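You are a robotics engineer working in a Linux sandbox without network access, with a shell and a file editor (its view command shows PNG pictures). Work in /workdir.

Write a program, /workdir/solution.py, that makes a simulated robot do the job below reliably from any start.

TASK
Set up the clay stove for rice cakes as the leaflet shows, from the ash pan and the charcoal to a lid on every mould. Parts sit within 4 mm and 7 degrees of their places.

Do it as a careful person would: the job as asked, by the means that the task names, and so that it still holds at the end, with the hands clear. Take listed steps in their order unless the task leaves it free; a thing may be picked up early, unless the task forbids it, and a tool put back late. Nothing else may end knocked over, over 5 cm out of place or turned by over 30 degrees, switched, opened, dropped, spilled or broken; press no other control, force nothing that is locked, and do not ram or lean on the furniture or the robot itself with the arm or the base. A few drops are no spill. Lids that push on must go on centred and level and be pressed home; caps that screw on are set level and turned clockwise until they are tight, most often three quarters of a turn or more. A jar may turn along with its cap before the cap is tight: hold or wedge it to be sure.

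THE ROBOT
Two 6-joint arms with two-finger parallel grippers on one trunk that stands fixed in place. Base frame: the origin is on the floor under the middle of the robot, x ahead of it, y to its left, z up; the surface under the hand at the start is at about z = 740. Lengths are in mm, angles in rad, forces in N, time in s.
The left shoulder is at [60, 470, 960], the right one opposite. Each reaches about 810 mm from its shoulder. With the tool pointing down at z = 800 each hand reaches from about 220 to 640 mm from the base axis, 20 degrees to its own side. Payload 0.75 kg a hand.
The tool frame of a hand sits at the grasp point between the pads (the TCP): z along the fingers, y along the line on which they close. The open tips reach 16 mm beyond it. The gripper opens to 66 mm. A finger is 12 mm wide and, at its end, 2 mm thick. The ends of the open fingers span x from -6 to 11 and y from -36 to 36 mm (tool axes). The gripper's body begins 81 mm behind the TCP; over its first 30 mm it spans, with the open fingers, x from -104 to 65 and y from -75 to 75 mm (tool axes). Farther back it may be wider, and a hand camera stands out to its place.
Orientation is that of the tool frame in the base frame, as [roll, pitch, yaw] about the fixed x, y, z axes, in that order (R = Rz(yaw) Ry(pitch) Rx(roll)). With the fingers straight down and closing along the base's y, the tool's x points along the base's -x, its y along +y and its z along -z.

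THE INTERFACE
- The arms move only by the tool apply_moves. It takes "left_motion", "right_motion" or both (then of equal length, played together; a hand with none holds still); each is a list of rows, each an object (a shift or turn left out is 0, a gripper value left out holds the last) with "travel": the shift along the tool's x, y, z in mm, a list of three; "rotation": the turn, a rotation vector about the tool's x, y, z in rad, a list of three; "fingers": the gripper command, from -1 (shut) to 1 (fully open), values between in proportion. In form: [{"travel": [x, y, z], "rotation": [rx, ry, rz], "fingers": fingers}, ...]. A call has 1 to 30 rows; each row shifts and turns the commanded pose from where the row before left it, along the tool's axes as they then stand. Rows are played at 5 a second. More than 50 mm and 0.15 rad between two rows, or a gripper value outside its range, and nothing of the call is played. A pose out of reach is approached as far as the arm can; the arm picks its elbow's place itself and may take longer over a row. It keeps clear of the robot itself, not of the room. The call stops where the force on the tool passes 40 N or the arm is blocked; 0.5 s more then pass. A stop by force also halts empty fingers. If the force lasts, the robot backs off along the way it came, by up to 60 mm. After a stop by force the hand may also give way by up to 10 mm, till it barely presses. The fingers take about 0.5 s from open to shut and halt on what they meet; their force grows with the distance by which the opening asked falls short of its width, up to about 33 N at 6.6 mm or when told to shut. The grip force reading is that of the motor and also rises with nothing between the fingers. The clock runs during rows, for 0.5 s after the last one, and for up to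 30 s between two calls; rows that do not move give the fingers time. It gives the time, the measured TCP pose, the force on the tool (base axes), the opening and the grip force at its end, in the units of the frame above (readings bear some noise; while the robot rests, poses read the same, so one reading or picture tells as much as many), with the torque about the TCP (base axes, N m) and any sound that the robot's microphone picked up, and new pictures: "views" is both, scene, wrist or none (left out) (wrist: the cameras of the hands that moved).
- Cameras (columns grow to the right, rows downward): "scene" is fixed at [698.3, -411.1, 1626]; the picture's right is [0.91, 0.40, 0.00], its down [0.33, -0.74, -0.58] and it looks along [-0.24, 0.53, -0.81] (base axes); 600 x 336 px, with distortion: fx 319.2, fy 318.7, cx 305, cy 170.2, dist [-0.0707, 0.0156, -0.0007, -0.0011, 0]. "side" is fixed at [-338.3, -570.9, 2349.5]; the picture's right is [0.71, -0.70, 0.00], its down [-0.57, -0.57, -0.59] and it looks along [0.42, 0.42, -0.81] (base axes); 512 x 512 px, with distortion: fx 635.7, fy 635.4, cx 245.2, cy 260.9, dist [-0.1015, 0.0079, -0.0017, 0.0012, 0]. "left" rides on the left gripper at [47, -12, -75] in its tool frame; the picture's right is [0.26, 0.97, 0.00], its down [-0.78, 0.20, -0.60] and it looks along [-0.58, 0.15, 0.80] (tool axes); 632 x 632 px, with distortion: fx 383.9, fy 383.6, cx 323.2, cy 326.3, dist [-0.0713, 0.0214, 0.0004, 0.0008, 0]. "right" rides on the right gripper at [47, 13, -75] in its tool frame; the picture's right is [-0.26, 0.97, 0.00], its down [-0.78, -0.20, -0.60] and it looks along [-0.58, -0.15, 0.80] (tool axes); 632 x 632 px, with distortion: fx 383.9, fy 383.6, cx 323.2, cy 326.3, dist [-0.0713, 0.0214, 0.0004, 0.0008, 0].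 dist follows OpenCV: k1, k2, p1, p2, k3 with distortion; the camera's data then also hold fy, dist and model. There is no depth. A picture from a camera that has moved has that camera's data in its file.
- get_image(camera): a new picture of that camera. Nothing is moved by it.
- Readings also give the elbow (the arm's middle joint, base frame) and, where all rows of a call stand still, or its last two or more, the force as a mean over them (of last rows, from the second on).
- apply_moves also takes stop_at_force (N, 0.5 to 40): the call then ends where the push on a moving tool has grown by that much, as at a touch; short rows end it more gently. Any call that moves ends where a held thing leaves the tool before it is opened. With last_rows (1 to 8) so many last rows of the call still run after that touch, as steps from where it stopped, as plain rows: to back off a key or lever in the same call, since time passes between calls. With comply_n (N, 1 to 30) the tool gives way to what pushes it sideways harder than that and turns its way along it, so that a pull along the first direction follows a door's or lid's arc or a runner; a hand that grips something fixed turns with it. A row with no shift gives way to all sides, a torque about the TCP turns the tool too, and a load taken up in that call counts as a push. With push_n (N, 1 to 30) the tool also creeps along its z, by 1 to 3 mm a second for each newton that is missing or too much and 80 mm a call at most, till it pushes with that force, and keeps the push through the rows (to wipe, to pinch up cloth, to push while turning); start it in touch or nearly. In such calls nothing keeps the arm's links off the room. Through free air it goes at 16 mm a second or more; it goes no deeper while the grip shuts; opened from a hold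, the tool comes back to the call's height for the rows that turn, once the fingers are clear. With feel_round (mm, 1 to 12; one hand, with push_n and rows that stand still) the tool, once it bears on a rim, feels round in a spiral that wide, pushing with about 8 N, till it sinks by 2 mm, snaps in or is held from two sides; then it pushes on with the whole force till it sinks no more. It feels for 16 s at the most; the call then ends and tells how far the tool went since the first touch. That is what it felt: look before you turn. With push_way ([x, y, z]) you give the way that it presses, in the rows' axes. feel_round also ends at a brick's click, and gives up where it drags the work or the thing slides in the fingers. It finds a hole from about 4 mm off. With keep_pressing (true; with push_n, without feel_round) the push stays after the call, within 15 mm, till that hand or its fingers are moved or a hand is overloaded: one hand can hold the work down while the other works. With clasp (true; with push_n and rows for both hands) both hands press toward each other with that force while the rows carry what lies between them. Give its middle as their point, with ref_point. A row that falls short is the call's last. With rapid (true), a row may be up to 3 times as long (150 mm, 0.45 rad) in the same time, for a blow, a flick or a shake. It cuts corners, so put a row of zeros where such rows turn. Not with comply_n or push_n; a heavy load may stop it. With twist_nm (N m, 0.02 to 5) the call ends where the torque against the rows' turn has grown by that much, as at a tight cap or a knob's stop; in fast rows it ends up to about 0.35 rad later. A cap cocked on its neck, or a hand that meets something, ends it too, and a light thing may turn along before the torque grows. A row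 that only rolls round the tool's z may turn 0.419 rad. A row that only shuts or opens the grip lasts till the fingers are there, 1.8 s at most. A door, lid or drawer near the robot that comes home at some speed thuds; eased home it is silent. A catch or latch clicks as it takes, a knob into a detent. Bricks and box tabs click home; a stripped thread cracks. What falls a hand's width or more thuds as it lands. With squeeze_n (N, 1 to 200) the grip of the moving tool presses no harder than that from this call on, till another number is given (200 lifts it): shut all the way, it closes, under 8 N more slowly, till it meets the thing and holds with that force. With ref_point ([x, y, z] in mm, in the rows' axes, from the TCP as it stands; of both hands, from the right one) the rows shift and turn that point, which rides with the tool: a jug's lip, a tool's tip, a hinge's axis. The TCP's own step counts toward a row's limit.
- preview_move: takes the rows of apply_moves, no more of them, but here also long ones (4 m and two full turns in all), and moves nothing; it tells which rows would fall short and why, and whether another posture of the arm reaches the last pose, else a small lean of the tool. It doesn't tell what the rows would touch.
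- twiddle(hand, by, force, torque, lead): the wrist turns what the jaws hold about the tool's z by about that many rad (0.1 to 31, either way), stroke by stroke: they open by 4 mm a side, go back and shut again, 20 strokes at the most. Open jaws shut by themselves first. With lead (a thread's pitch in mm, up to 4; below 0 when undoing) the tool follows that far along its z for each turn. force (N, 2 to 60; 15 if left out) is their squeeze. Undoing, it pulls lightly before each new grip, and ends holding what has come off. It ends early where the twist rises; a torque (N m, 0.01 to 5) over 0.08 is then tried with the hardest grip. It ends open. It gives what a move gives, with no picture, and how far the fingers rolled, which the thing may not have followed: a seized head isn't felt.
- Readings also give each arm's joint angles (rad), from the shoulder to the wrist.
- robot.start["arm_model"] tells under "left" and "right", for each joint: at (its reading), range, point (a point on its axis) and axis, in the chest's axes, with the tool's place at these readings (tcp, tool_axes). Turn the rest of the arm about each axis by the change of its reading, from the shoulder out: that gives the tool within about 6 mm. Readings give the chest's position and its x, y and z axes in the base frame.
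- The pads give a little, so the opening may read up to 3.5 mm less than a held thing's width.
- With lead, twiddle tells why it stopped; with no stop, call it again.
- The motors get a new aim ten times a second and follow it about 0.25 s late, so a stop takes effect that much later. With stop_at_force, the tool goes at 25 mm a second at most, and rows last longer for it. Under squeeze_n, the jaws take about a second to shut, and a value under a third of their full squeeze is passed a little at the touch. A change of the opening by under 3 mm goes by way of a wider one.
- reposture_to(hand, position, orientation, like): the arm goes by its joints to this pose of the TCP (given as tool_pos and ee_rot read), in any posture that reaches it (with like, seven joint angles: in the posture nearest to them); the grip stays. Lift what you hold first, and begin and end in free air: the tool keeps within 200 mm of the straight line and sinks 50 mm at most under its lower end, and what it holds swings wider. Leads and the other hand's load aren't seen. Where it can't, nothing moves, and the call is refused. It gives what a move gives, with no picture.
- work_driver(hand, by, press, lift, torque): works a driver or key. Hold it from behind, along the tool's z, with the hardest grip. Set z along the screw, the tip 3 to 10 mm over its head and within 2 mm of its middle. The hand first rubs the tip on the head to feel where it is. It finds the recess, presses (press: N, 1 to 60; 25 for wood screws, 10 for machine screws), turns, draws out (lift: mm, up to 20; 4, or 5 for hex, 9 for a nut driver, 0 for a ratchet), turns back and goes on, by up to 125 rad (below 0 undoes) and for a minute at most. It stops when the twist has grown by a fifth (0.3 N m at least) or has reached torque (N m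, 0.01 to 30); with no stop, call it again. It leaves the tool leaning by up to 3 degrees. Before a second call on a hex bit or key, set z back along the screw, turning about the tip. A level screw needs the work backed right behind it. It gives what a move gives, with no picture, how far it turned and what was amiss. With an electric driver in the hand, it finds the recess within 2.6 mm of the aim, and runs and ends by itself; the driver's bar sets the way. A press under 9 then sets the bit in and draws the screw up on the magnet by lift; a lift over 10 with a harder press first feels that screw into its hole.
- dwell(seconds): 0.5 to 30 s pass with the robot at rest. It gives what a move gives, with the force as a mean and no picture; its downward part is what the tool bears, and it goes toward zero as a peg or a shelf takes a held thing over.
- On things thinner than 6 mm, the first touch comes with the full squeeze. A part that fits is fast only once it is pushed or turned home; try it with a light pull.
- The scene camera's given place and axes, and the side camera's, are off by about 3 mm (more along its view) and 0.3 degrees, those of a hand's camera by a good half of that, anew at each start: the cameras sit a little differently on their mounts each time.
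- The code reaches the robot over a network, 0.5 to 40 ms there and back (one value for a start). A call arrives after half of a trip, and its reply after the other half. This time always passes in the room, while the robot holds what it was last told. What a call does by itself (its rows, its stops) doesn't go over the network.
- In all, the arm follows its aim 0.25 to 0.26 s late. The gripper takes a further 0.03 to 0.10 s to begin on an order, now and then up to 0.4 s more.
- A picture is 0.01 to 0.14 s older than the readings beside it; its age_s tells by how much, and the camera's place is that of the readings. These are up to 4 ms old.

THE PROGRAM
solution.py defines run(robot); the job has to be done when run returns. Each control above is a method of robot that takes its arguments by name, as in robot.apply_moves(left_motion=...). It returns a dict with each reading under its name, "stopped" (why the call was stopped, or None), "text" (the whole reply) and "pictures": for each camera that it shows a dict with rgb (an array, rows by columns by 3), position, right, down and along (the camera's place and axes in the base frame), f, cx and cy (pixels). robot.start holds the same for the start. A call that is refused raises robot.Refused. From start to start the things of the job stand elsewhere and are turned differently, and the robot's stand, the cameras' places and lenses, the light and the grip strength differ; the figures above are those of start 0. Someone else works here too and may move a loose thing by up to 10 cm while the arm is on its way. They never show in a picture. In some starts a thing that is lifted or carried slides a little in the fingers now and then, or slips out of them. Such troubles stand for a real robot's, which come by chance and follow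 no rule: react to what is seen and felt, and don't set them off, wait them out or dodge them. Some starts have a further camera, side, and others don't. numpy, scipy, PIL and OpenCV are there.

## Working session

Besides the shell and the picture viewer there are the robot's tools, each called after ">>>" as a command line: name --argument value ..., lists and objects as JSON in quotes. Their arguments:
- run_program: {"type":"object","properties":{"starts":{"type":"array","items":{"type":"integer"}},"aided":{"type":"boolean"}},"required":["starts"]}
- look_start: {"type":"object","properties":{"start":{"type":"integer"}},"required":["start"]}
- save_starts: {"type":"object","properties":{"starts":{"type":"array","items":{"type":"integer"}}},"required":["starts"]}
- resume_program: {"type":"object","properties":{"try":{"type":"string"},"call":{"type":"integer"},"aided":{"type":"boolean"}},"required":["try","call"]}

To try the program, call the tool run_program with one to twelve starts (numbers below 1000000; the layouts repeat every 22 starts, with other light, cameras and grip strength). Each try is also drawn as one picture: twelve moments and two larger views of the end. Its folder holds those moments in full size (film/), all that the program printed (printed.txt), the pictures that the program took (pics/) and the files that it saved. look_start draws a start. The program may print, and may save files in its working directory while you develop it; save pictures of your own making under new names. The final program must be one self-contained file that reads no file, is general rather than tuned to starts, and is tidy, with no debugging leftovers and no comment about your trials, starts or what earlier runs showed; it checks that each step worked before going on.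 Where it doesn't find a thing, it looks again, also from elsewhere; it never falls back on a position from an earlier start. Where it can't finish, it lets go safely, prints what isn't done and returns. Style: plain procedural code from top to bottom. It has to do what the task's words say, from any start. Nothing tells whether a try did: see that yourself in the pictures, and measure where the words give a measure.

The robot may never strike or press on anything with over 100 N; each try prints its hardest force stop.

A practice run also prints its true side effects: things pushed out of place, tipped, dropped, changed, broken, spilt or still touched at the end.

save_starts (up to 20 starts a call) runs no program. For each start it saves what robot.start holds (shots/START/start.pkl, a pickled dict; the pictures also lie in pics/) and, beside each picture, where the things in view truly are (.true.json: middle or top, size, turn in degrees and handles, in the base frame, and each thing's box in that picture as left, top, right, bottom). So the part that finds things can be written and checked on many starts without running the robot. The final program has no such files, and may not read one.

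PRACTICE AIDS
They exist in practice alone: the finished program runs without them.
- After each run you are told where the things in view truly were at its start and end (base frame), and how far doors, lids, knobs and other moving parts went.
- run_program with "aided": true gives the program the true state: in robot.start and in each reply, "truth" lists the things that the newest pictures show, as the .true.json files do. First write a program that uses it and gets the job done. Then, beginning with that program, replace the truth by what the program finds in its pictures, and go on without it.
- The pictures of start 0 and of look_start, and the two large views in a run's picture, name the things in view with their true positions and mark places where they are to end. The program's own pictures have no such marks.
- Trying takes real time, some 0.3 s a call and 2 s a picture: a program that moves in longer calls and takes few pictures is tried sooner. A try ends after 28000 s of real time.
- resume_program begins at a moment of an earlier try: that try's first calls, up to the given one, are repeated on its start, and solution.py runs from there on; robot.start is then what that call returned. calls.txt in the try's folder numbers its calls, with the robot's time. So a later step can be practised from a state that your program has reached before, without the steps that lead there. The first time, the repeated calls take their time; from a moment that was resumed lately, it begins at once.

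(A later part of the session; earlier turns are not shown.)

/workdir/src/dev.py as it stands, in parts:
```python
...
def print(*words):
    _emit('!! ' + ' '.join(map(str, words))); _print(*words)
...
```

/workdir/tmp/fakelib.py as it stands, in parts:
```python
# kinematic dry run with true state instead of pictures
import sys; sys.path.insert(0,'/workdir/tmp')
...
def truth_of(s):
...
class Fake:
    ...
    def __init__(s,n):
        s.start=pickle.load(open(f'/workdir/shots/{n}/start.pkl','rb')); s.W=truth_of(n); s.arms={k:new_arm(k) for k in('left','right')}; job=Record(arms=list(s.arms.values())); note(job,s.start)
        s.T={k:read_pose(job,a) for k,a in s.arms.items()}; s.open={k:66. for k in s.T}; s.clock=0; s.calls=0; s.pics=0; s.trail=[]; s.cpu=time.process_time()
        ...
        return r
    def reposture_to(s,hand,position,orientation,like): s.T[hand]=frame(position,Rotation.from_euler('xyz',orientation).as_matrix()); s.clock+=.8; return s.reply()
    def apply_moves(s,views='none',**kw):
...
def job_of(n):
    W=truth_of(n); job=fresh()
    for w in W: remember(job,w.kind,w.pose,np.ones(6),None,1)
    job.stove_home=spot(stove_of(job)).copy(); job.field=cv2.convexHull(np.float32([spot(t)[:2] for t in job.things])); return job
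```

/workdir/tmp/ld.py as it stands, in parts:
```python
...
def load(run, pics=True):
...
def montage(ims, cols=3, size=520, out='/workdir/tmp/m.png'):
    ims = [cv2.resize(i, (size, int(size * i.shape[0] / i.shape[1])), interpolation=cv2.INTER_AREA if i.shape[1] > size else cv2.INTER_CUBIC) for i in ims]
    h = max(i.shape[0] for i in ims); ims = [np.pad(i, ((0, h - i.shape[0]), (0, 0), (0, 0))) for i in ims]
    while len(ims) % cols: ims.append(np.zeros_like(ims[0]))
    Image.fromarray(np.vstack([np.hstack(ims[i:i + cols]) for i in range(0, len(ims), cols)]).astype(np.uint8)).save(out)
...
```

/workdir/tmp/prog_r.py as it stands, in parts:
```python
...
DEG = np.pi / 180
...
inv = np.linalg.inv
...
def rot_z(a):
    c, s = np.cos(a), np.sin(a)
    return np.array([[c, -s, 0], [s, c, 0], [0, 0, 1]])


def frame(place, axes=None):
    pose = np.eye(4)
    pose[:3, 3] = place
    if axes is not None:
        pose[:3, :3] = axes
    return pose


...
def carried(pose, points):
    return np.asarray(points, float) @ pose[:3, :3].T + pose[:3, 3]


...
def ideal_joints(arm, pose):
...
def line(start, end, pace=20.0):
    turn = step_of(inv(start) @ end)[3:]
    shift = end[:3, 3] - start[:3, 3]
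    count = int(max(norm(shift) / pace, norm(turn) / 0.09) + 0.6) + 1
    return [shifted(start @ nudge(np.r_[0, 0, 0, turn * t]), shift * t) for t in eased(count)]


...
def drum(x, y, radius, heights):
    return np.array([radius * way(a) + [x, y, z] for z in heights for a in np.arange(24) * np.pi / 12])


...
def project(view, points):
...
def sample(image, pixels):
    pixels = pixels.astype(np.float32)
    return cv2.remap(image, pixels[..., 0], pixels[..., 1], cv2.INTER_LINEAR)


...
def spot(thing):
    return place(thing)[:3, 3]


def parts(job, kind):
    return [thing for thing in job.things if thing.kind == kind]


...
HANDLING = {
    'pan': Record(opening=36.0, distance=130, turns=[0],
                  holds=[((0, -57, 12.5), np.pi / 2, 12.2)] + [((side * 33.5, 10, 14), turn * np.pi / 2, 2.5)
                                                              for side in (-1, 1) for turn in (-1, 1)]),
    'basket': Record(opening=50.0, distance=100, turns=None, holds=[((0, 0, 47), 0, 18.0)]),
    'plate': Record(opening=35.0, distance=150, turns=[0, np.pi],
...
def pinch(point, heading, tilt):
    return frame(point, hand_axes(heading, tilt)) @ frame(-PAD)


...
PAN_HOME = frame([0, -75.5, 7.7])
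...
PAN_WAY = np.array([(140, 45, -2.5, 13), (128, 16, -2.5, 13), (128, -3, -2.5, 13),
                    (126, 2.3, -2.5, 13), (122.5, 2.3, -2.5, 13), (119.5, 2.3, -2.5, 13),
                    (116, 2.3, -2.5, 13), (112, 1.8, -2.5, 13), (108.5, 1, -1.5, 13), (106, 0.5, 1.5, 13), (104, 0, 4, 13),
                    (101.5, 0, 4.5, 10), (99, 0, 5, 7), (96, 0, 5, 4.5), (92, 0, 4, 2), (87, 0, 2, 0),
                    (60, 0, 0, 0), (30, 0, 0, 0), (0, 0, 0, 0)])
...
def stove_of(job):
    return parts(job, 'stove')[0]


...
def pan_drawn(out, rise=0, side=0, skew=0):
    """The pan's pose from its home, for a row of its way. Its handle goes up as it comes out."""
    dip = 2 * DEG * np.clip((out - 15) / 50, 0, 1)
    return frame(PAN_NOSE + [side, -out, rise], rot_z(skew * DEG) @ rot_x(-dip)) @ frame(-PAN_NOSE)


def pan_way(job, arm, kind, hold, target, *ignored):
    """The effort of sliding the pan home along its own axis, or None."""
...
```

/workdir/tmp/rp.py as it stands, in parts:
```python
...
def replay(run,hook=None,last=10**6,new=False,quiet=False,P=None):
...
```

View /workdir/tmp/m.png

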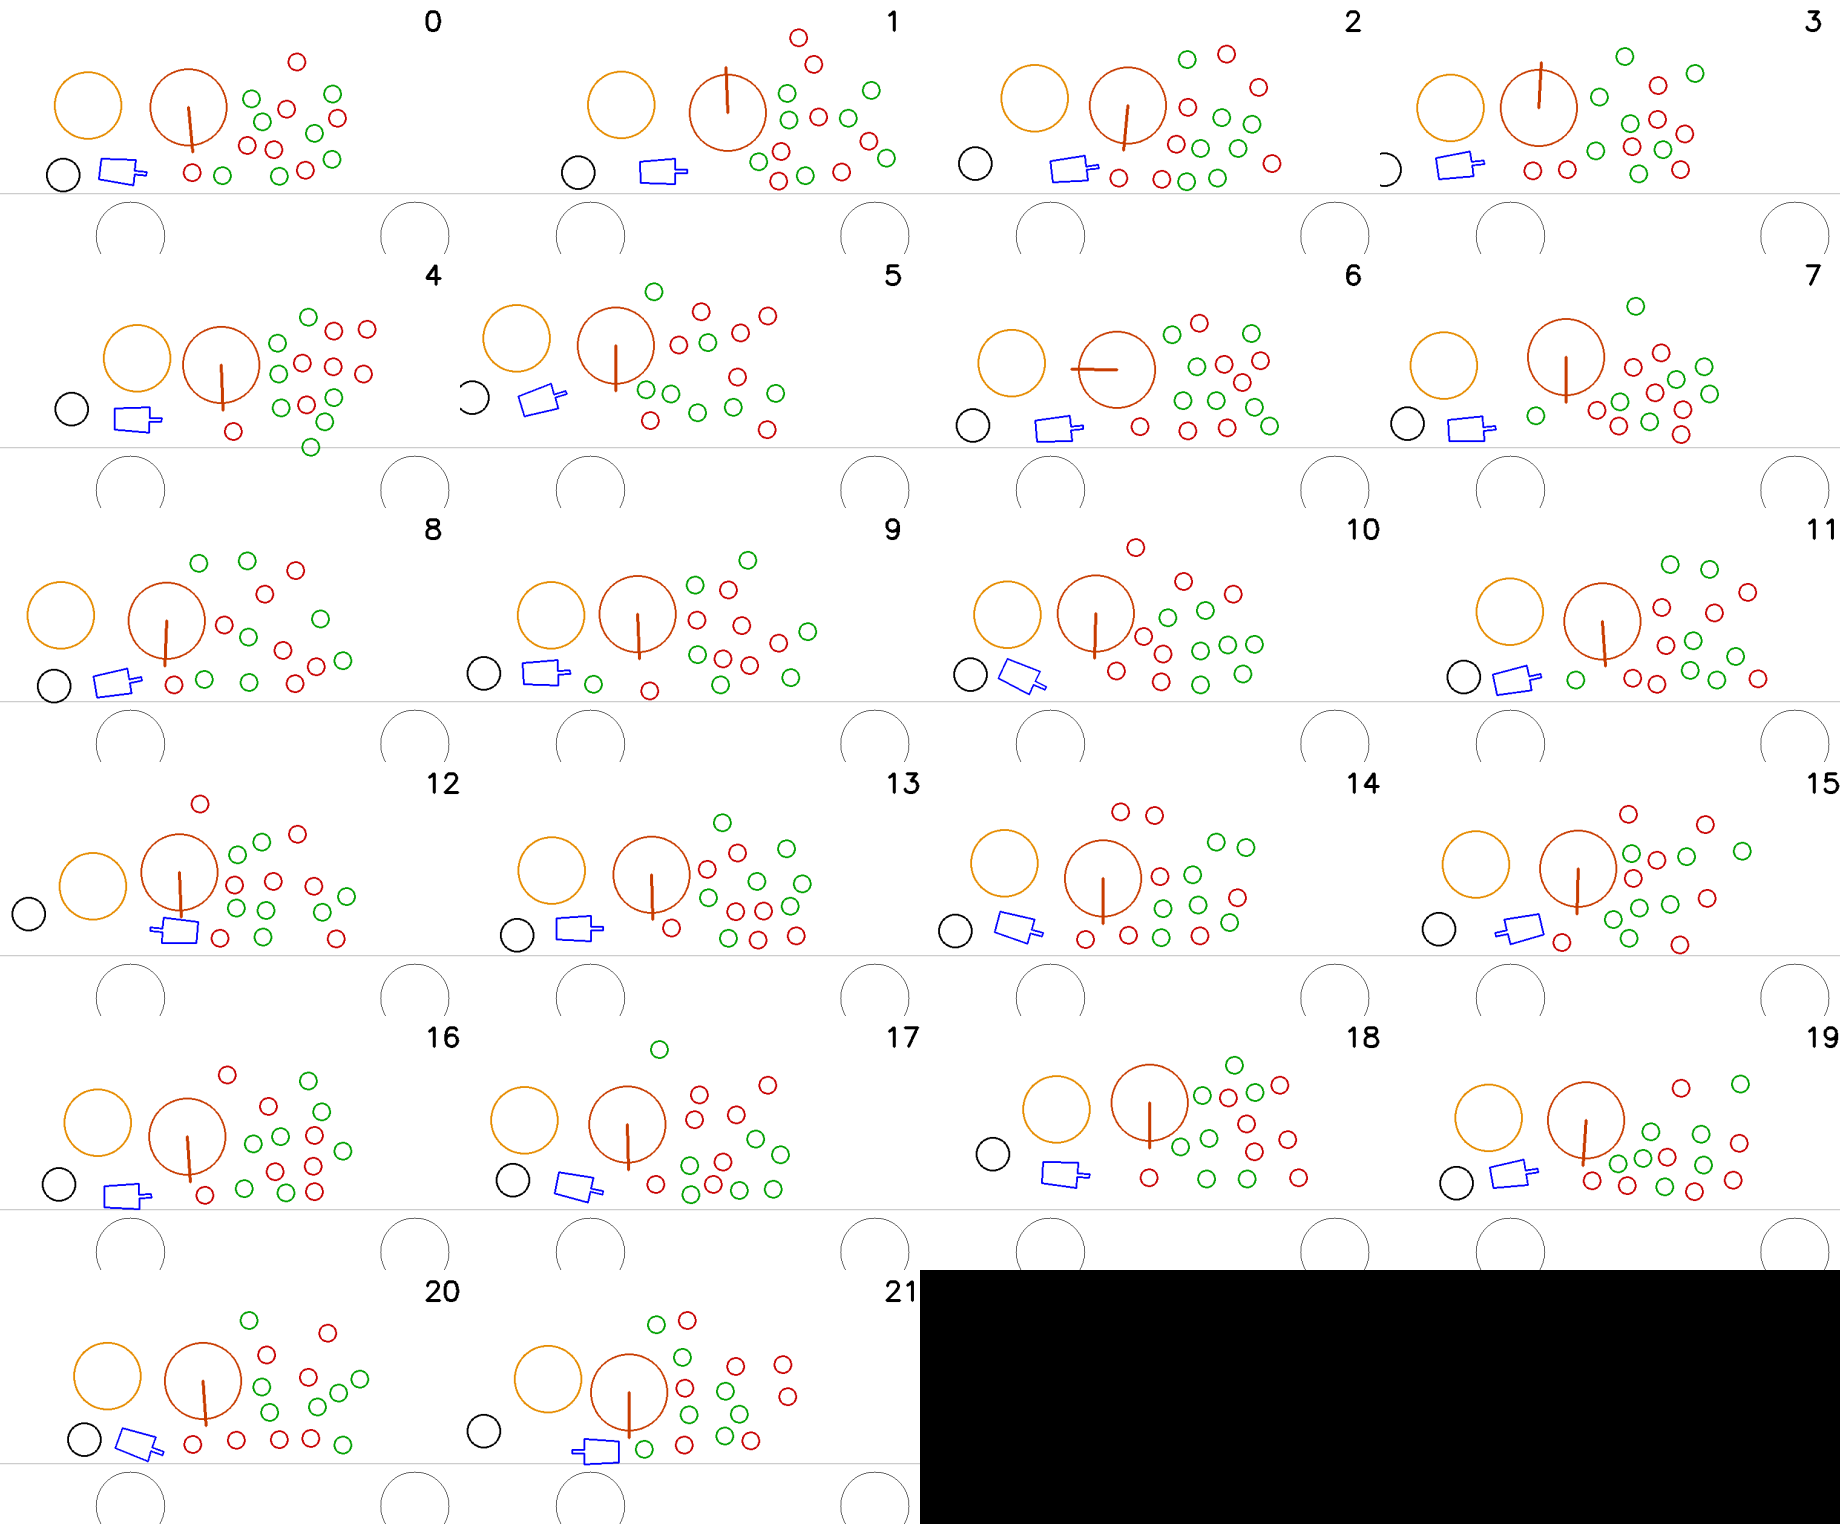

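```bash
cd /workdir/tmp; cat > t61.py <<'E'
from fakelib import *
print('   ',' '.join('%4d'%b for b in range(60,190,10)))
for n in (0,1,4,5,6,12,16,18,20,21):
    job=job_of(n); stove=stove_of(job); pan=parts(job,'pan')[0]; arm=job.arms[0]; small=parts(job,'mould')+parts(job,'lid')
    print(n,np.round(spot(stove)[:2]))
    for tilt in (16,22,28):
        hold=pinch(*HANDLING['pan'].holds[0][:2],tilt*DEG); a=[];b=[];qs=[]
        for door in range(60,190,10):
            T=frame(spot(stove),rot_z((door+90)*DEG))@PAN_HOME
            f=pan_way(job,arm,'pan',hold,T,pan,*small); g=pan_way(job,arm,'pan',hold,T,pan,*small,*parts(job,'plate'))
            a.append('%3d%s'%(g[0],' ' if f else '*') if g else '   -'); q=ideal_joints(arm,T@pan_drawn(*PAN_WAY[2])@hold); qs.append('%4.1f'%q[4])
        print('t%d'%tilt,' '.join(a),'|',' '.join(qs))
E
python t61.py
```

```text
      60   70   80   90  100  110  120  130  140  150  160  170  180
0 [486. 277.]
t16    -    -    -    -    -    -    -    -    -    -    -    -    - |  1.3  1.1  0.9  0.8  0.6  0.5  0.4  0.2  0.1  0.1  0.2  0.3  0.5
t22  31   30*  30*  30*  30*  30   30   45     -    -    -    -    - |  1.4  1.2  1.0  0.8  0.7  0.5  0.4  0.2  0.2  0.2  0.2  0.4  0.5
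t28  42   16*  16*  16*  17*  18   21   35     -    -    -    -    - |  1.5  1.2  1.0  0.9  0.7  0.6  0.4  0.4  0.3  0.4  0.4  0.4  0.6
1 [467.  16.]
t16    -    -    -    -    -    -    -    -    -    -    -    -    - |  1.2  0.9  0.8  0.6  0.5  0.4  0.3  0.3  0.4  0.5  0.7  0.8  1.0
t22  46   27   27*  26*  25   36     -  44     -    -    -    -    - |  1.2  0.9  0.7  0.6  0.4  0.2  0.1  0.2  0.3  0.5  0.7  0.8  1.0
t28  41   14   14*  15*  23   51     -    -    -    -    -    -    - |  1.2  1.0  0.7  0.5  0.4  0.2  0.1  0.1  0.3  0.5  0.7  0.9  1.1
4 [473. 170.]
t16    -    -    -    -    -    -    -    -    -    -    -    -    - |  1.2  1.0  0.8  0.7  0.5  0.4  0.2  0.1  0.1  0.2  0.4  0.5  0.7
t22  30*  30*  29*  29*  29*  29*  48     -    -    -    -    -    - |  1.2  1.0  0.8  0.7  0.5  0.4  0.2  0.1  0.1  0.2  0.4  0.5  0.7
t28  23*  15*  15*  16*  18*  22*  43     -    -    -    -    -    - |  1.3  1.1  0.9  0.7  0.5  0.4  0.3  0.3  0.3  0.3  0.4  0.6  0.7
5 [537. 385.]
t16    -    -    -    -    -    -    -    -    -    -    -    -    - |  1.7  1.4  1.2  1.0  0.9  0.7  0.6  0.4  0.3  0.2  0.1  0.1  0.3
t22    -    -  30*  30*  30*  30   30   30   35   59     -    -    - |  1.8  1.6  1.3  1.1  0.9  0.7  0.6  0.4  0.3  0.2  0.1  0.2  0.3
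t28    -    -  27*  15*  16*  16   17   19   29   60     -    -  62  |  1.8  1.8  1.4  1.1  1.0  0.8  0.6  0.5  0.4  0.3  0.3  0.3  0.4
6 [457. 249.]
t16    -    -    -    -    -    -    -    -    -    -    -    -    - |  1.1  1.0  0.8  0.7  0.6  0.4  0.3  0.2  0.0  0.1  0.2  0.4  0.5
t22  31   30*  30*  30*  30   31   36     -    -    -    -    -    - |  1.2  1.1  0.9  0.7  0.6  0.4  0.3  0.2  0.2  0.2  0.3  0.4  0.6
t28  16   16*  16*  17*  18   20   25     -    -    -    -    -    - |  1.3  1.1  1.0  0.8  0.6  0.5  0.4  0.4  0.4  0.4  0.4  0.5  0.6
12 [476. 307.]
t16    -    -    -    -    -    -    -    -    -    -    -    -    - |  1.3  1.1  0.9  0.8  0.7  0.5  0.4  0.3  0.1  0.0  0.1  0.3  0.4
t22  31   31*  31*  30*  31*  31*  31*  41     -    -    -    -    - |  1.4  1.2  1.0  0.8  0.7  0.6  0.4  0.3  0.2  0.2  0.2  0.3  0.4
t28  34   16*  16*  16*  17*  18*  21*  32     -    -    -    -    - |  1.5  1.3  1.1  0.9  0.8  0.6  0.5  0.4  0.4  0.4  0.4  0.4  0.5
16 [441. 281.]
t16    -    -    -    -    -    -    -    -    -    -    -    -    - |  1.1  1.0  0.8  0.7  0.6  0.4  0.3  0.2  0.1  0.1  0.2  0.3  0.5
t22  31*  31*  31*  31*  31*  32   34     -    -    -    -    -    - |  1.2  1.1  0.9  0.8  0.6  0.5  0.4  0.3  0.2  0.2  0.3  0.4  0.5
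t28  16*  16*  16*  17*  18*  20   36     -    -    -    -    -    - |  1.3  1.1  1.0  0.8  0.7  0.6  0.4  0.4  0.5  0.5  0.4  0.5  0.6
18 [554. 141.]
t16    -    -    -    -    -    -    -    -    -    -    -    -    - |  1.6  1.2  1.0  0.8  0.7  0.5  0.4  0.3  0.3  0.3  0.4  0.6  0.7
t22    -  58*  28*  28*  27*  26*  30     -    -  39   30   24   26  |  1.6  1.3  1.0  0.8  0.6  0.4  0.3  0.1  0.1  0.2  0.4  0.6  0.7
t28    -    -  14*  14*  15*  16*  40     -    -    -  44   18   15  |  1.7  1.3  1.0  0.8  0.6  0.4  0.3  0.1  0.1  0.2  0.4  0.6  0.8
20 [474. 229.]
t16    -    -    -    -    -    -    -    -    -    -    -    -    - |  1.2  1.0  0.9  0.7  0.6  0.4  0.3  0.2  0.1  0.1  0.3  0.4  0.5
t22  30*  30*  30*  30*  30*  30   36   59     -    -    -    -    - |  1.3  1.1  0.9  0.7  0.6  0.4  0.3  0.2  0.1  0.2  0.3  0.4  0.6
t28  24*  15*  16*  16*  17*  20   29   78     -    -    -    -    - |  1.3  1.1  1.0  0.8  0.6  0.5  0.4  0.3  0.3  0.3  0.4  0.5  0.6
21 [436. 341.]
t16    -    -    -    -    -    -    -    -    -    -    -    -    - |  1.2  1.0  0.9  0.8  0.7  0.5  0.4  0.3  0.2  0.1  0.1  0.2  0.4
t22  31*  31*  31*  31*  32*  32   33     -    -    -    -    -    - |  1.3  1.1  1.0  0.8  0.7  0.6  0.5  0.4  0.3  0.3  0.3  0.3  0.4
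t28  16*  16*  17*  17*  18*  19   34     -    -    -    -    -    - |  1.4  1.2  1.1  0.9  0.8  0.7  0.5  0.5  0.4  0.6  0.5  0.4  0.5
```

```bash
cd /workdir/tmp; python - <<'E'
import glob,json,numpy as np
from PIL import Image
from ld import montage
names={}
for n in range(22):
    T={}
    for f in glob.glob(f'/workdir/shots/{n}/pics/*.true.json')+glob.glob(f'/workdir/shots/{n}/*.true.json'):
        d=json.load(open(f)); d=d if isinstance(d,list) else d.get('things',d)
        for t in d: T[(t['name'],tuple(t['centre']))]=t
    print(n,[(t['name'][:14],[int(v) for v in t['centre'][:2]],[int(v) for v in t['size']] if n==0 else '',t['yaw']) for t in T.values() if t['name'] not in('clay mould','mould lid','ash pan','charcoal basket')])
ims=[np.array(Image.open(glob.glob(f'/workdir/shots/{n}/pics/*scene.png')[0]).convert('RGB')) for n in (4,9,12,16,20,21)]
montage(ims,cols=2,size=800)
E
```

```text
0 [('clay stove', [486, 277], [253, 253, 121], -85.0), ('mould plate', [491, 609], [254, 221, 11], -77.0)]
1 [('clay stove', [467, 16], '', 92.0), ('mould plate', [494, 368], '', 74.0)]
2 [('clay stove', [492, 214], '', -95.0), ('mould plate', [516, 522], '', -88.0)]
3 [('clay stove', [484, 375], '', 87.0), ('mould plate', [483, 667], '', -88.0)]
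4 [('clay stove', [473, 170], '', -87.0), ('mould plate', [496, 447], '', -90.0)]
5 [('clay stove', [537, 385], '', -90.0), ('mould plate', [562, 714], '', 87.0)]
6 [('clay stove', [457, 249], '', 179.0), ('mould plate', [480, 598], '', -82.0)]
7 [('clay stove', [499, 285], '', -90.0), ('mould plate', [472, 689], '', 89.0)]
8 [('clay stove', [467, 349], '', -92.0), ('mould plate', [486, 700], '', -106.0)]
9 [('clay stove', [490, 314], '', -87.0), ('mould plate', [485, 600], '', -96.0)]
10 [('clay stove', [492, 320], '', -91.0), ('mould plate', [488, 611], '', -91.0)]
11 [('clay stove', [466, 166], '', -86.0), ('mould plate', [498, 471], '', -86.0)]
12 [('clay stove', [476, 307], '', -88.0), ('mould plate', [430, 594], '', -180.0)]
13 [('clay stove', [468, 268], '', -88.0), ('mould plate', [481, 597], '', -86.0)]
14 [('clay stove', [455, 295], '', -90.0), ('mould plate', [506, 622], '', -93.0)]
15 [('clay stove', [487, 246], '', -91.0), ('mould plate', [502, 583], '', -97.0)]
16 [('clay stove', [441, 281], '', -86.0), ('mould plate', [487, 577], '', -93.0)]
17 [('clay stove', [481, 348], '', -88.0), ('mould plate', [496, 688], '', 89.0)]
18 [('clay stove', [554, 141], '', -90.0), ('mould plate', [532, 449], '', 176.0)]
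19 [('clay stove', [495, 219], '', -94.0), ('mould plate', [504, 542], '', -91.0)]
20 [('clay stove', [474, 229], '', -86.0), ('mould plate', [489, 546], '', -92.0)]
21 [('clay stove', [436, 341], '', -90.0), ('mould plate', [480, 610], '', -90.0)]
```

View /workdir/tmp/m.png

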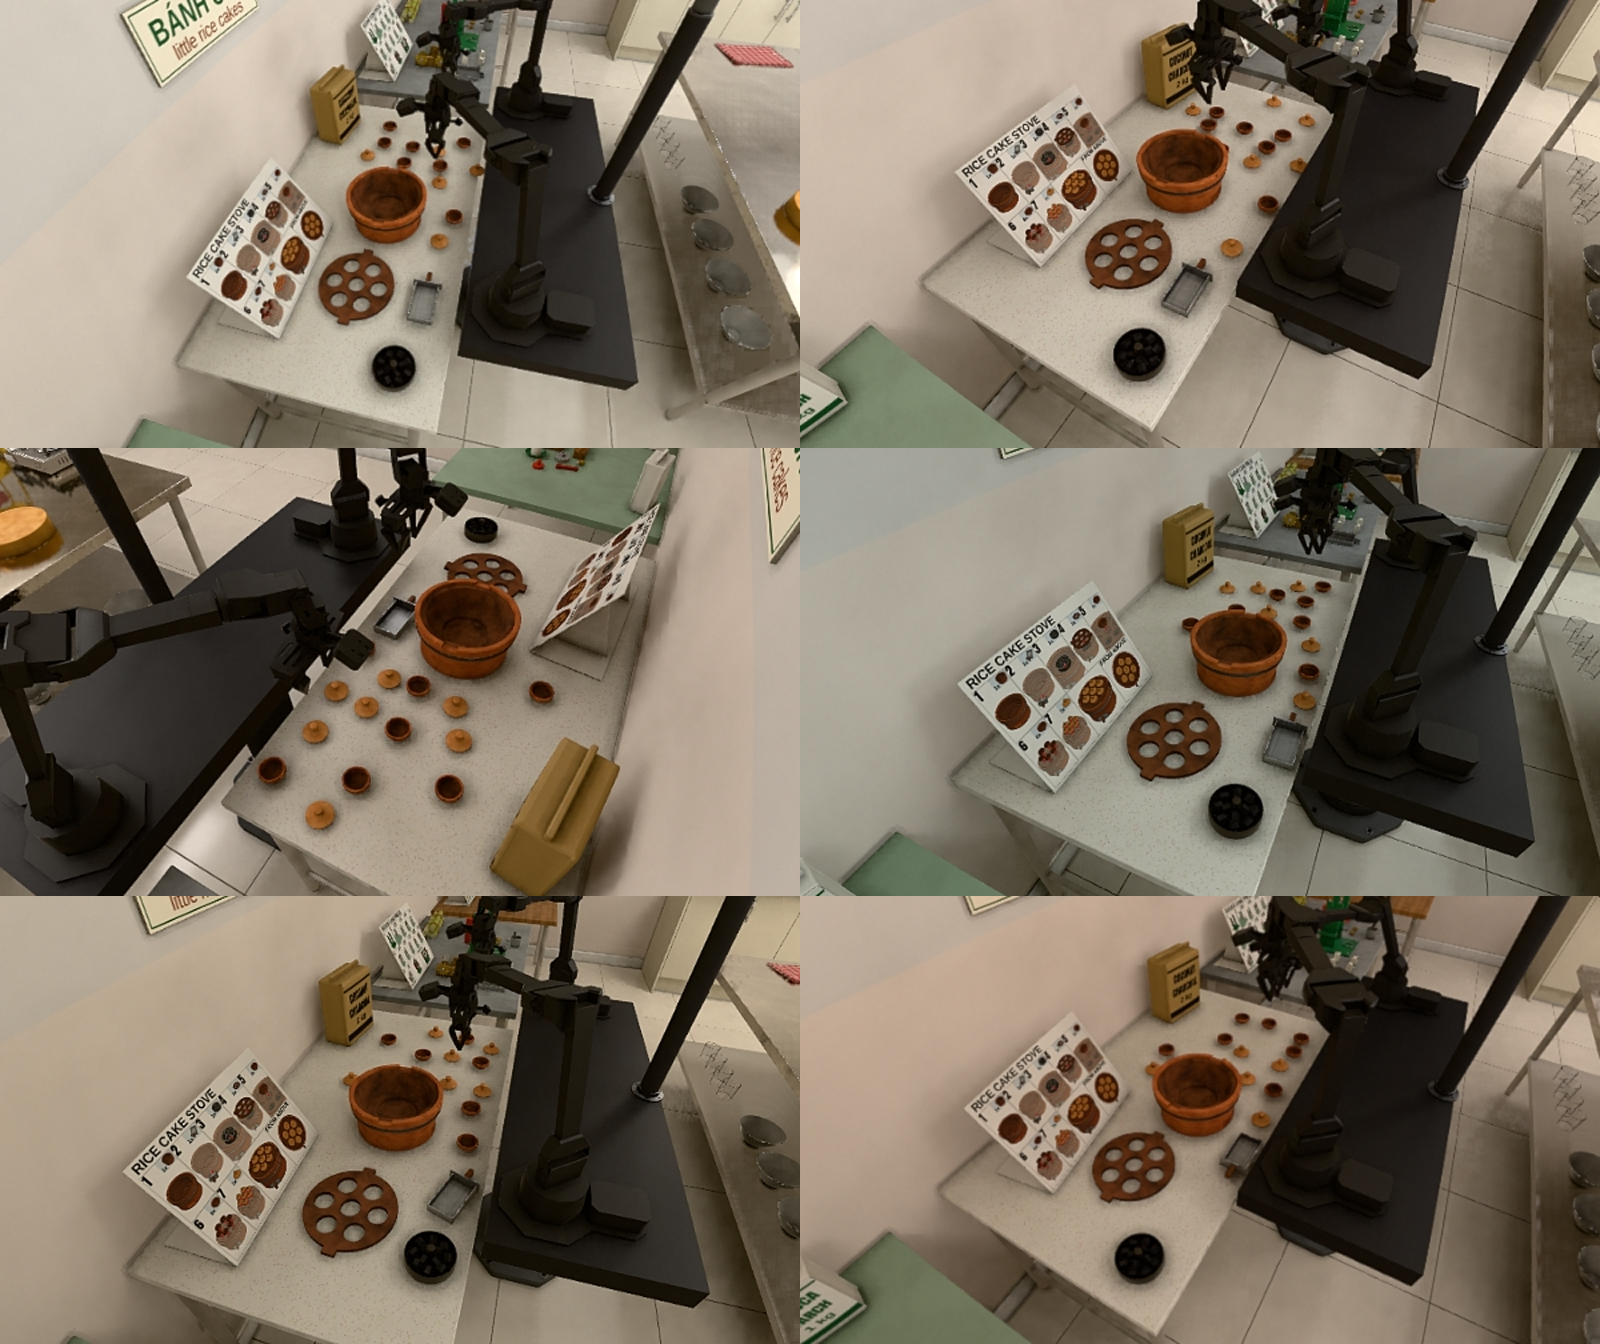

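```bash
cd /workdir/tmp; cat > t62.py <<'E'
from fakelib import *
ims=[]
for n in range(22):
    S=pickle.load(open(f'/workdir/shots/{n}/start.pkl','rb')); p=S['pictures']['scene']; st=[w for w in truth_of(n) if w.kind=='stove'][0].pose[:3,3]
    xs,ys=np.meshgrid(np.arange(420,-340,-2.),np.arange(820,-180,-2.),indexing='ij'); g=np.dstack([xs+st[0],ys+st[1],np.full(xs.shape,740.)])
    C=frame(p['position'],np.array([p['right'],p['down'],p['along']]).T); v=Record(lens=p)
    im=sample(p['rgb'],project(v,carried(inv(C),g))).copy()
    for x in (-200,0,200): cv2.line(im,(0,(420-x)//2),(500,(420-x)//2),(0,255,255),1)
    for y in (0,200,400,600): cv2.line(im,((820-y)//2,0),((820-y)//2,400),(0,255,255),1)
    cv2.putText(im,'%d (%d,%d)'%(n,*st[:2]),(5,30),0,.9,(255,255,0),2); ims.append(im)
from ld import montage
montage(ims,cols=5,size=390)
E
python t62.py
```

```text
(no output)
```

View /workdir/tmp/m.png

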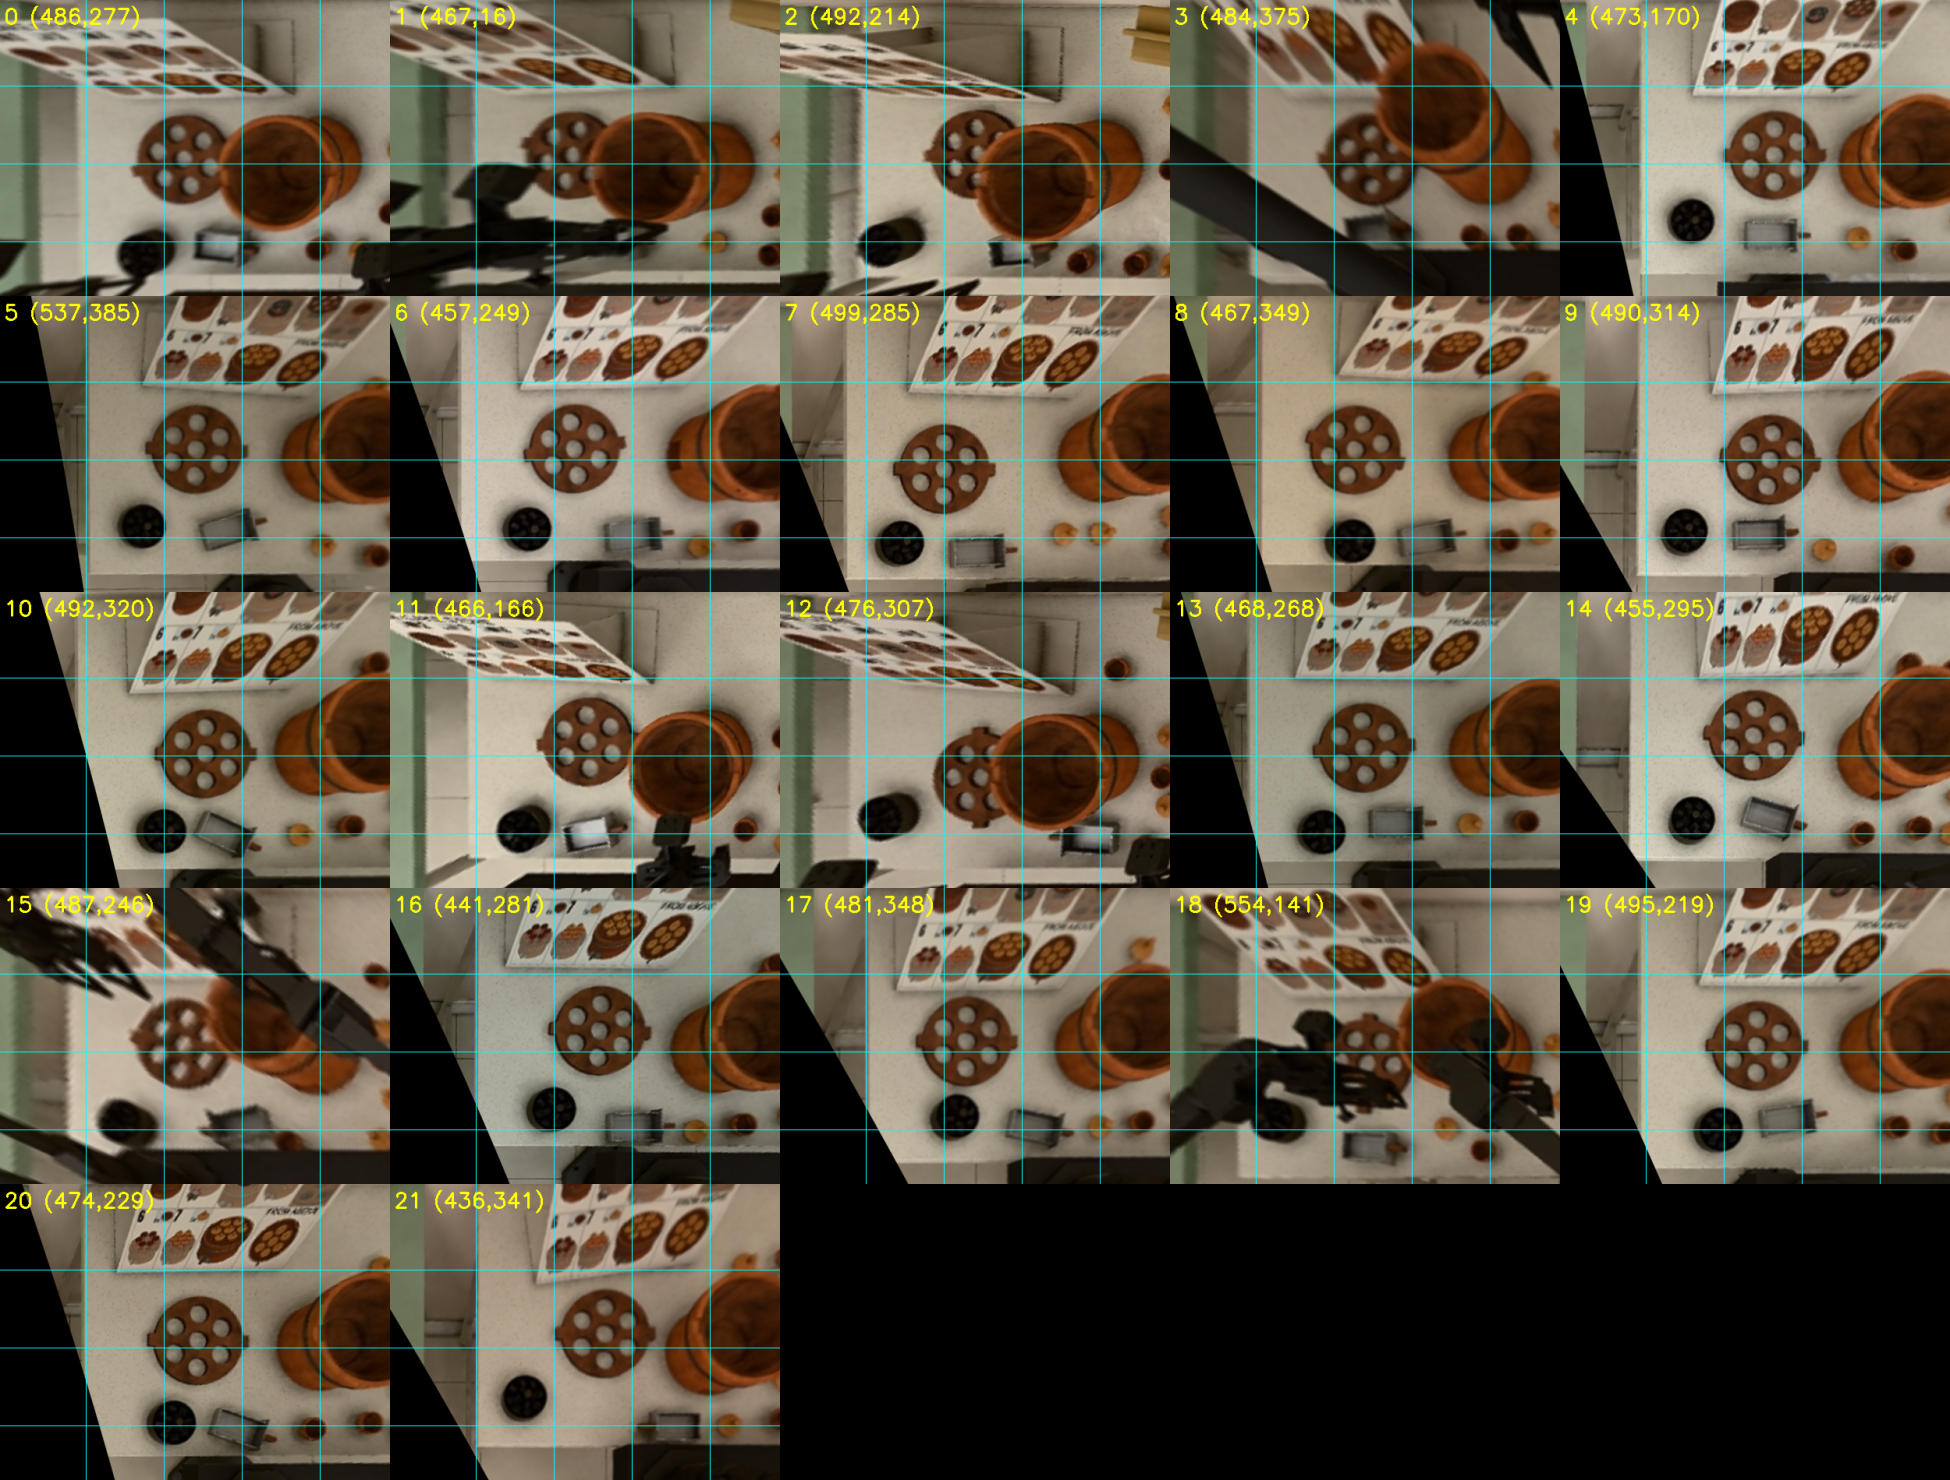

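```bash
cd /workdir/tmp; grep -n -B3 -A3 -E "^(62|333) " ../runs/016_start23/dev.txt | cut -c1-170; time python rp.py 016_start23 62 331 333 335
```

```text
10-50 turn wanted [163.   5.] now inf
11-61 drag 8.0 turned 4.7 shift [-8.  3.] planned [-10.   2.] from home [-2. 31.] goal [-0. 37.]
12-61 turn wanted [63.  0.] now 83.0
13:62 take L t28 [] miss:pan pan [714 490 740] UNSEEN clock 146
14:62 !! the pan is not where it was seen
15-71 turn wanted [34.  0.] now 54.0
16-72 rehearse L t20 [st91]
17-73 take L t22 [] pan [281 225 740] S1.00 clock 185
--
122-325   hold R t0 [-2.1 -0.1 -0.9  0.   0.7 -0.3] S1.00 op 16.3 []
123-326   hold R t1 [-2.1 -0.2 -0.7 -0.1  0.8 -0.3] S1.00 op 16.3 [] miss:lid,lid
124-331   sits lid [  90.  -105.4   -3. ] lean 0.6 turn 0.0 R t0 [] S1.00
125:333 take L t7 [st89 mo90 mo91 mo100 mo97 mo93 mo86 li100] miss:lid lid [429  -6 864] UNSEEN clock 618
126:333 !! the lid is not where it was seen
127-341   sits lid [  20.6 -113.7   -2.4] lean 5.3 turn 0.0 L t15 [st88 mo84 mo100 mo100 li100] S1.00
128-342 take L t8 [st86 mo92 mo95 mo100 mo89 mo92 mo93 li91] miss:lid lid [410  61 865] UNSEEN clock 644
129-342 !! the lid is not where it was seen
62 tilt 28.3 [655. 458. 886.] []
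the pan is not where it was seen
331 tilt 0.1 [ 511. -453.  953.] [('lid', 1.0)]
333 tilt 7.5 [414.   9. 971.] [('stove', 0.9), ('lid', 0.89), ('lid', 0.73), ('mould', 0.9), ('mould', 0.91), ('mould', 1.0), ('mould', 0.98), ('mould', 0.93), ('mould', 0.86), ('lid', 1.0)]
the lid is not where it was seen
real	0m35.522s
user	0m35.436s
sys	0m0.288s
```

View /workdir/tmp/m.png

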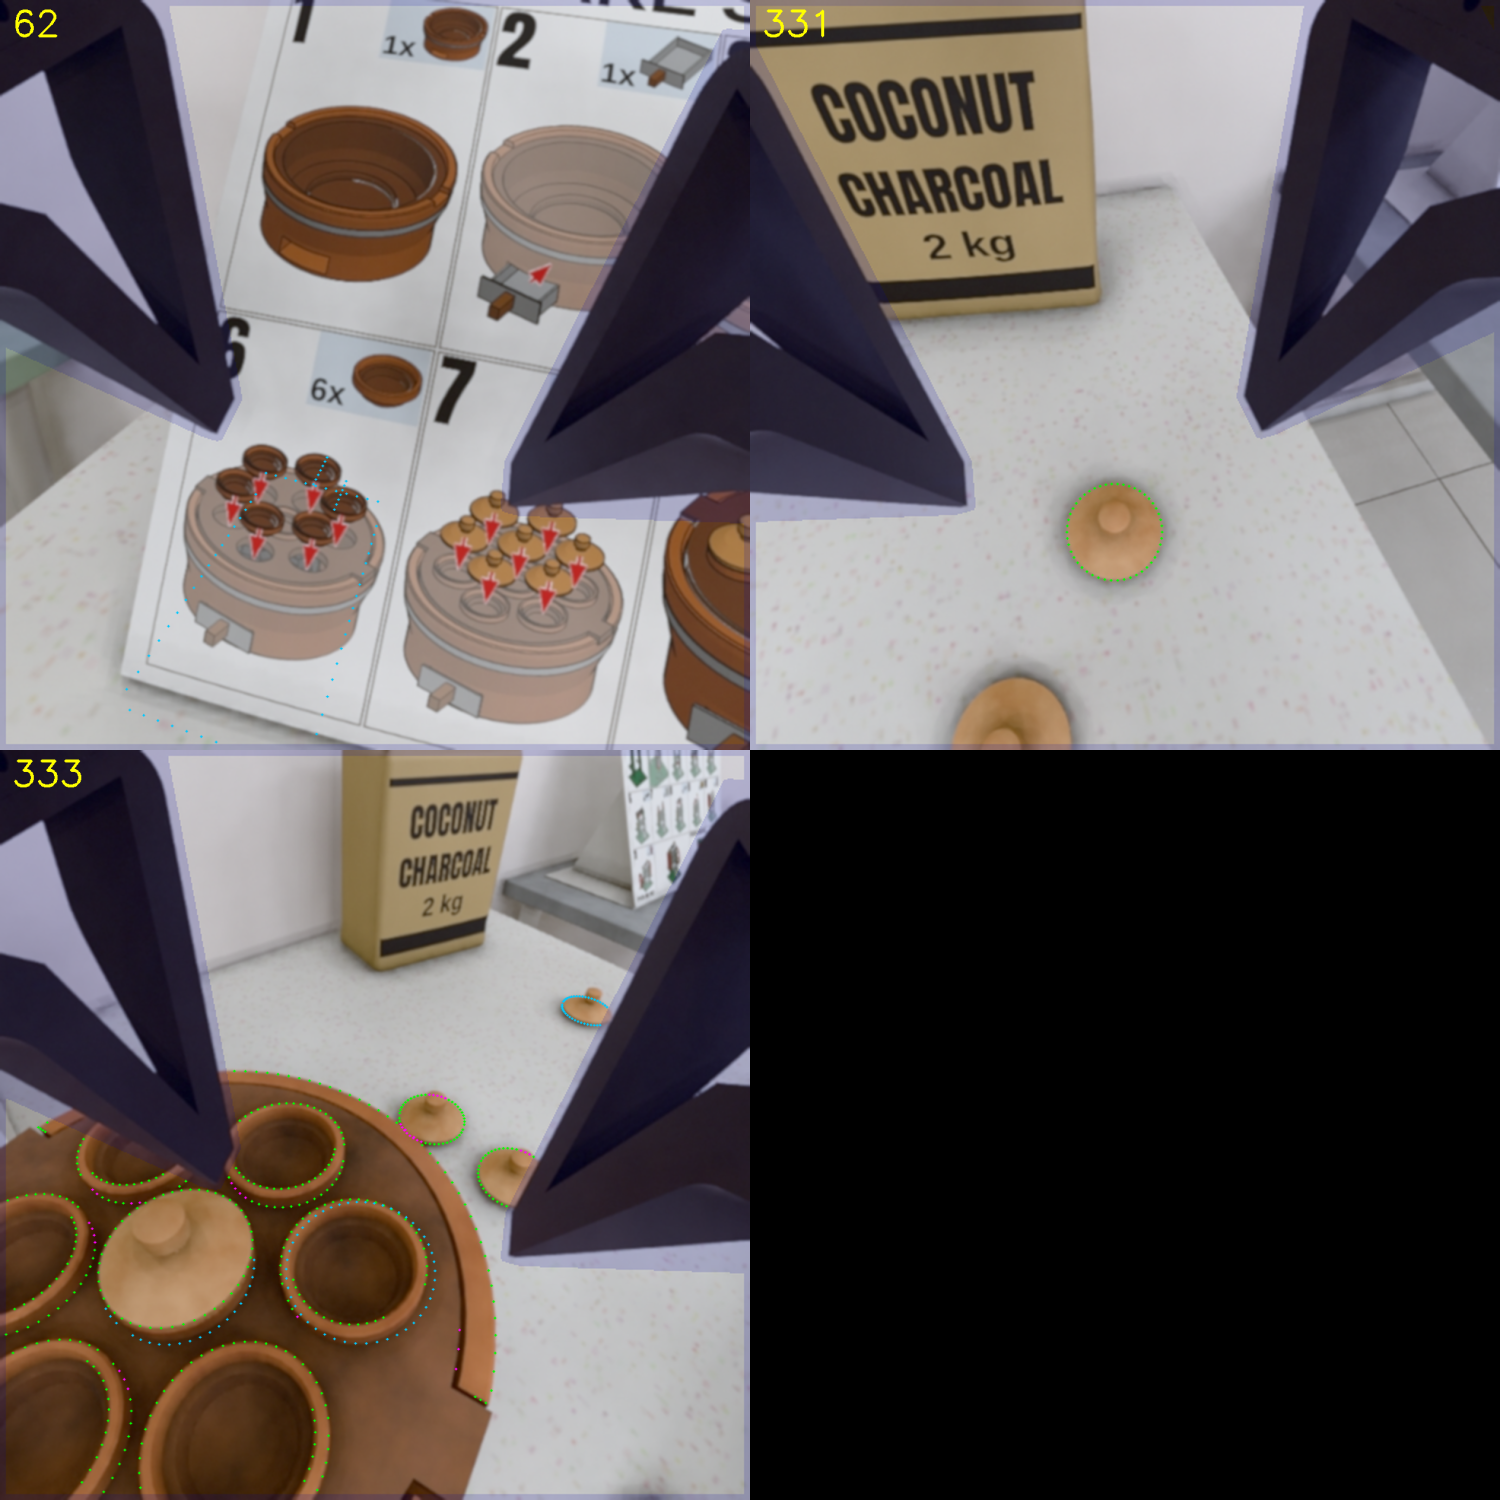

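```bash
cd /workdir/tmp; cat > t63.py <<'E'
from rp import *
for run in sys.argv[1:]:
    S={'lid':[],'mould':[],'tlid':[],'tmould':[]}
    def hook(P,i,job,v):
        for t in job.things:
            if t.seen is v and t.kind in('lid','mould') and (t.seated or not t.base):
                pose=t.found.pose@P.frame([0,0,14 if t.kind=='mould' else 0]); pts=P.carried(pose,P.drum(0,0,14,[14]))[None]; px=P.project(v,pts); f=P.sample(v.free,px)[0]>0
                if f.sum()>12: S[('' if t.base else 't')+t.kind].append(np.r_[np.median(P.sample(v.rgb,px)[0][f],0),v.arm.white[1]])
    replay(run,hook,quiet=True)
    print(run,' | '.join(k+' '+str(np.percentile(np.array(a)[:,1],[0,5,50,95,100]).round().astype(int)) for k,a in S.items() if a),'white',np.percentile(np.array(S['mould'])[:,3],[0,50,100]).round())
E
(python t63.py 016_start23 016_start24 016_start27 016_start30 & python t63.py 016_start34 016_start40 015_start3 015_start4; wait) | grep _start; python rp.py 016_start23 325 326 329 330 >/dev/null
```

```text
016_start23 lid [ 86  86 106 113 114] | mould [ 14  18  25  36 222] | tlid [ 67  82  96 119 219] | tmould [ 15  17  29  85 120] white [135. 179. 206.]
016_start24 lid [ 71  74  97 118 121] | mould [ 16  18  24  59 189] | tlid [ 71  89 103 137 153] | tmould [ 11  14  26  75 122] white [129. 156. 193.]
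016_start27 lid [ 89  90  97 103 110] | mould [ 19  20  25 183 202] | tlid [ 82  86  96 108 115] | tmould [16 17 24 52 63] white [140. 152. 179.]
016_start30 lid [ 80  87  99 108 113] | mould [ 22  22  26  46 107] | tlid [ 69  80  93 109 130] | tmould [14 18 27 57 64] white [131. 163. 180.]
016_start34 lid [ 81  82 100 108 116] | mould [ 20  22  27  39 102] | tlid [ 80  88  99 130 155] | tmould [ 17  21  25  54 120] white [155. 175. 198.]
016_start40 lid [ 76  85  99 109 118] | mould [ 20  22  27  99 115] | tlid [ 70  87  99 118 130] | tmould [ 19  21  29 114 192] white [184. 205. 227.]
015_start3 lid [ 79  84  99 108 132] | mould [ 21  21  26  50 125] | tlid [ 74  79  98 117 135] | tmould [15 17 22 52 81] white [126. 159. 185.]
015_start4 lid [ 85  92 102 111 114] | mould [ 17  18  24  45 120] | tlid [ 71  85 101 124 167] | tmould [ 14  16  23  54 184] white [146. 171. 199.]
```

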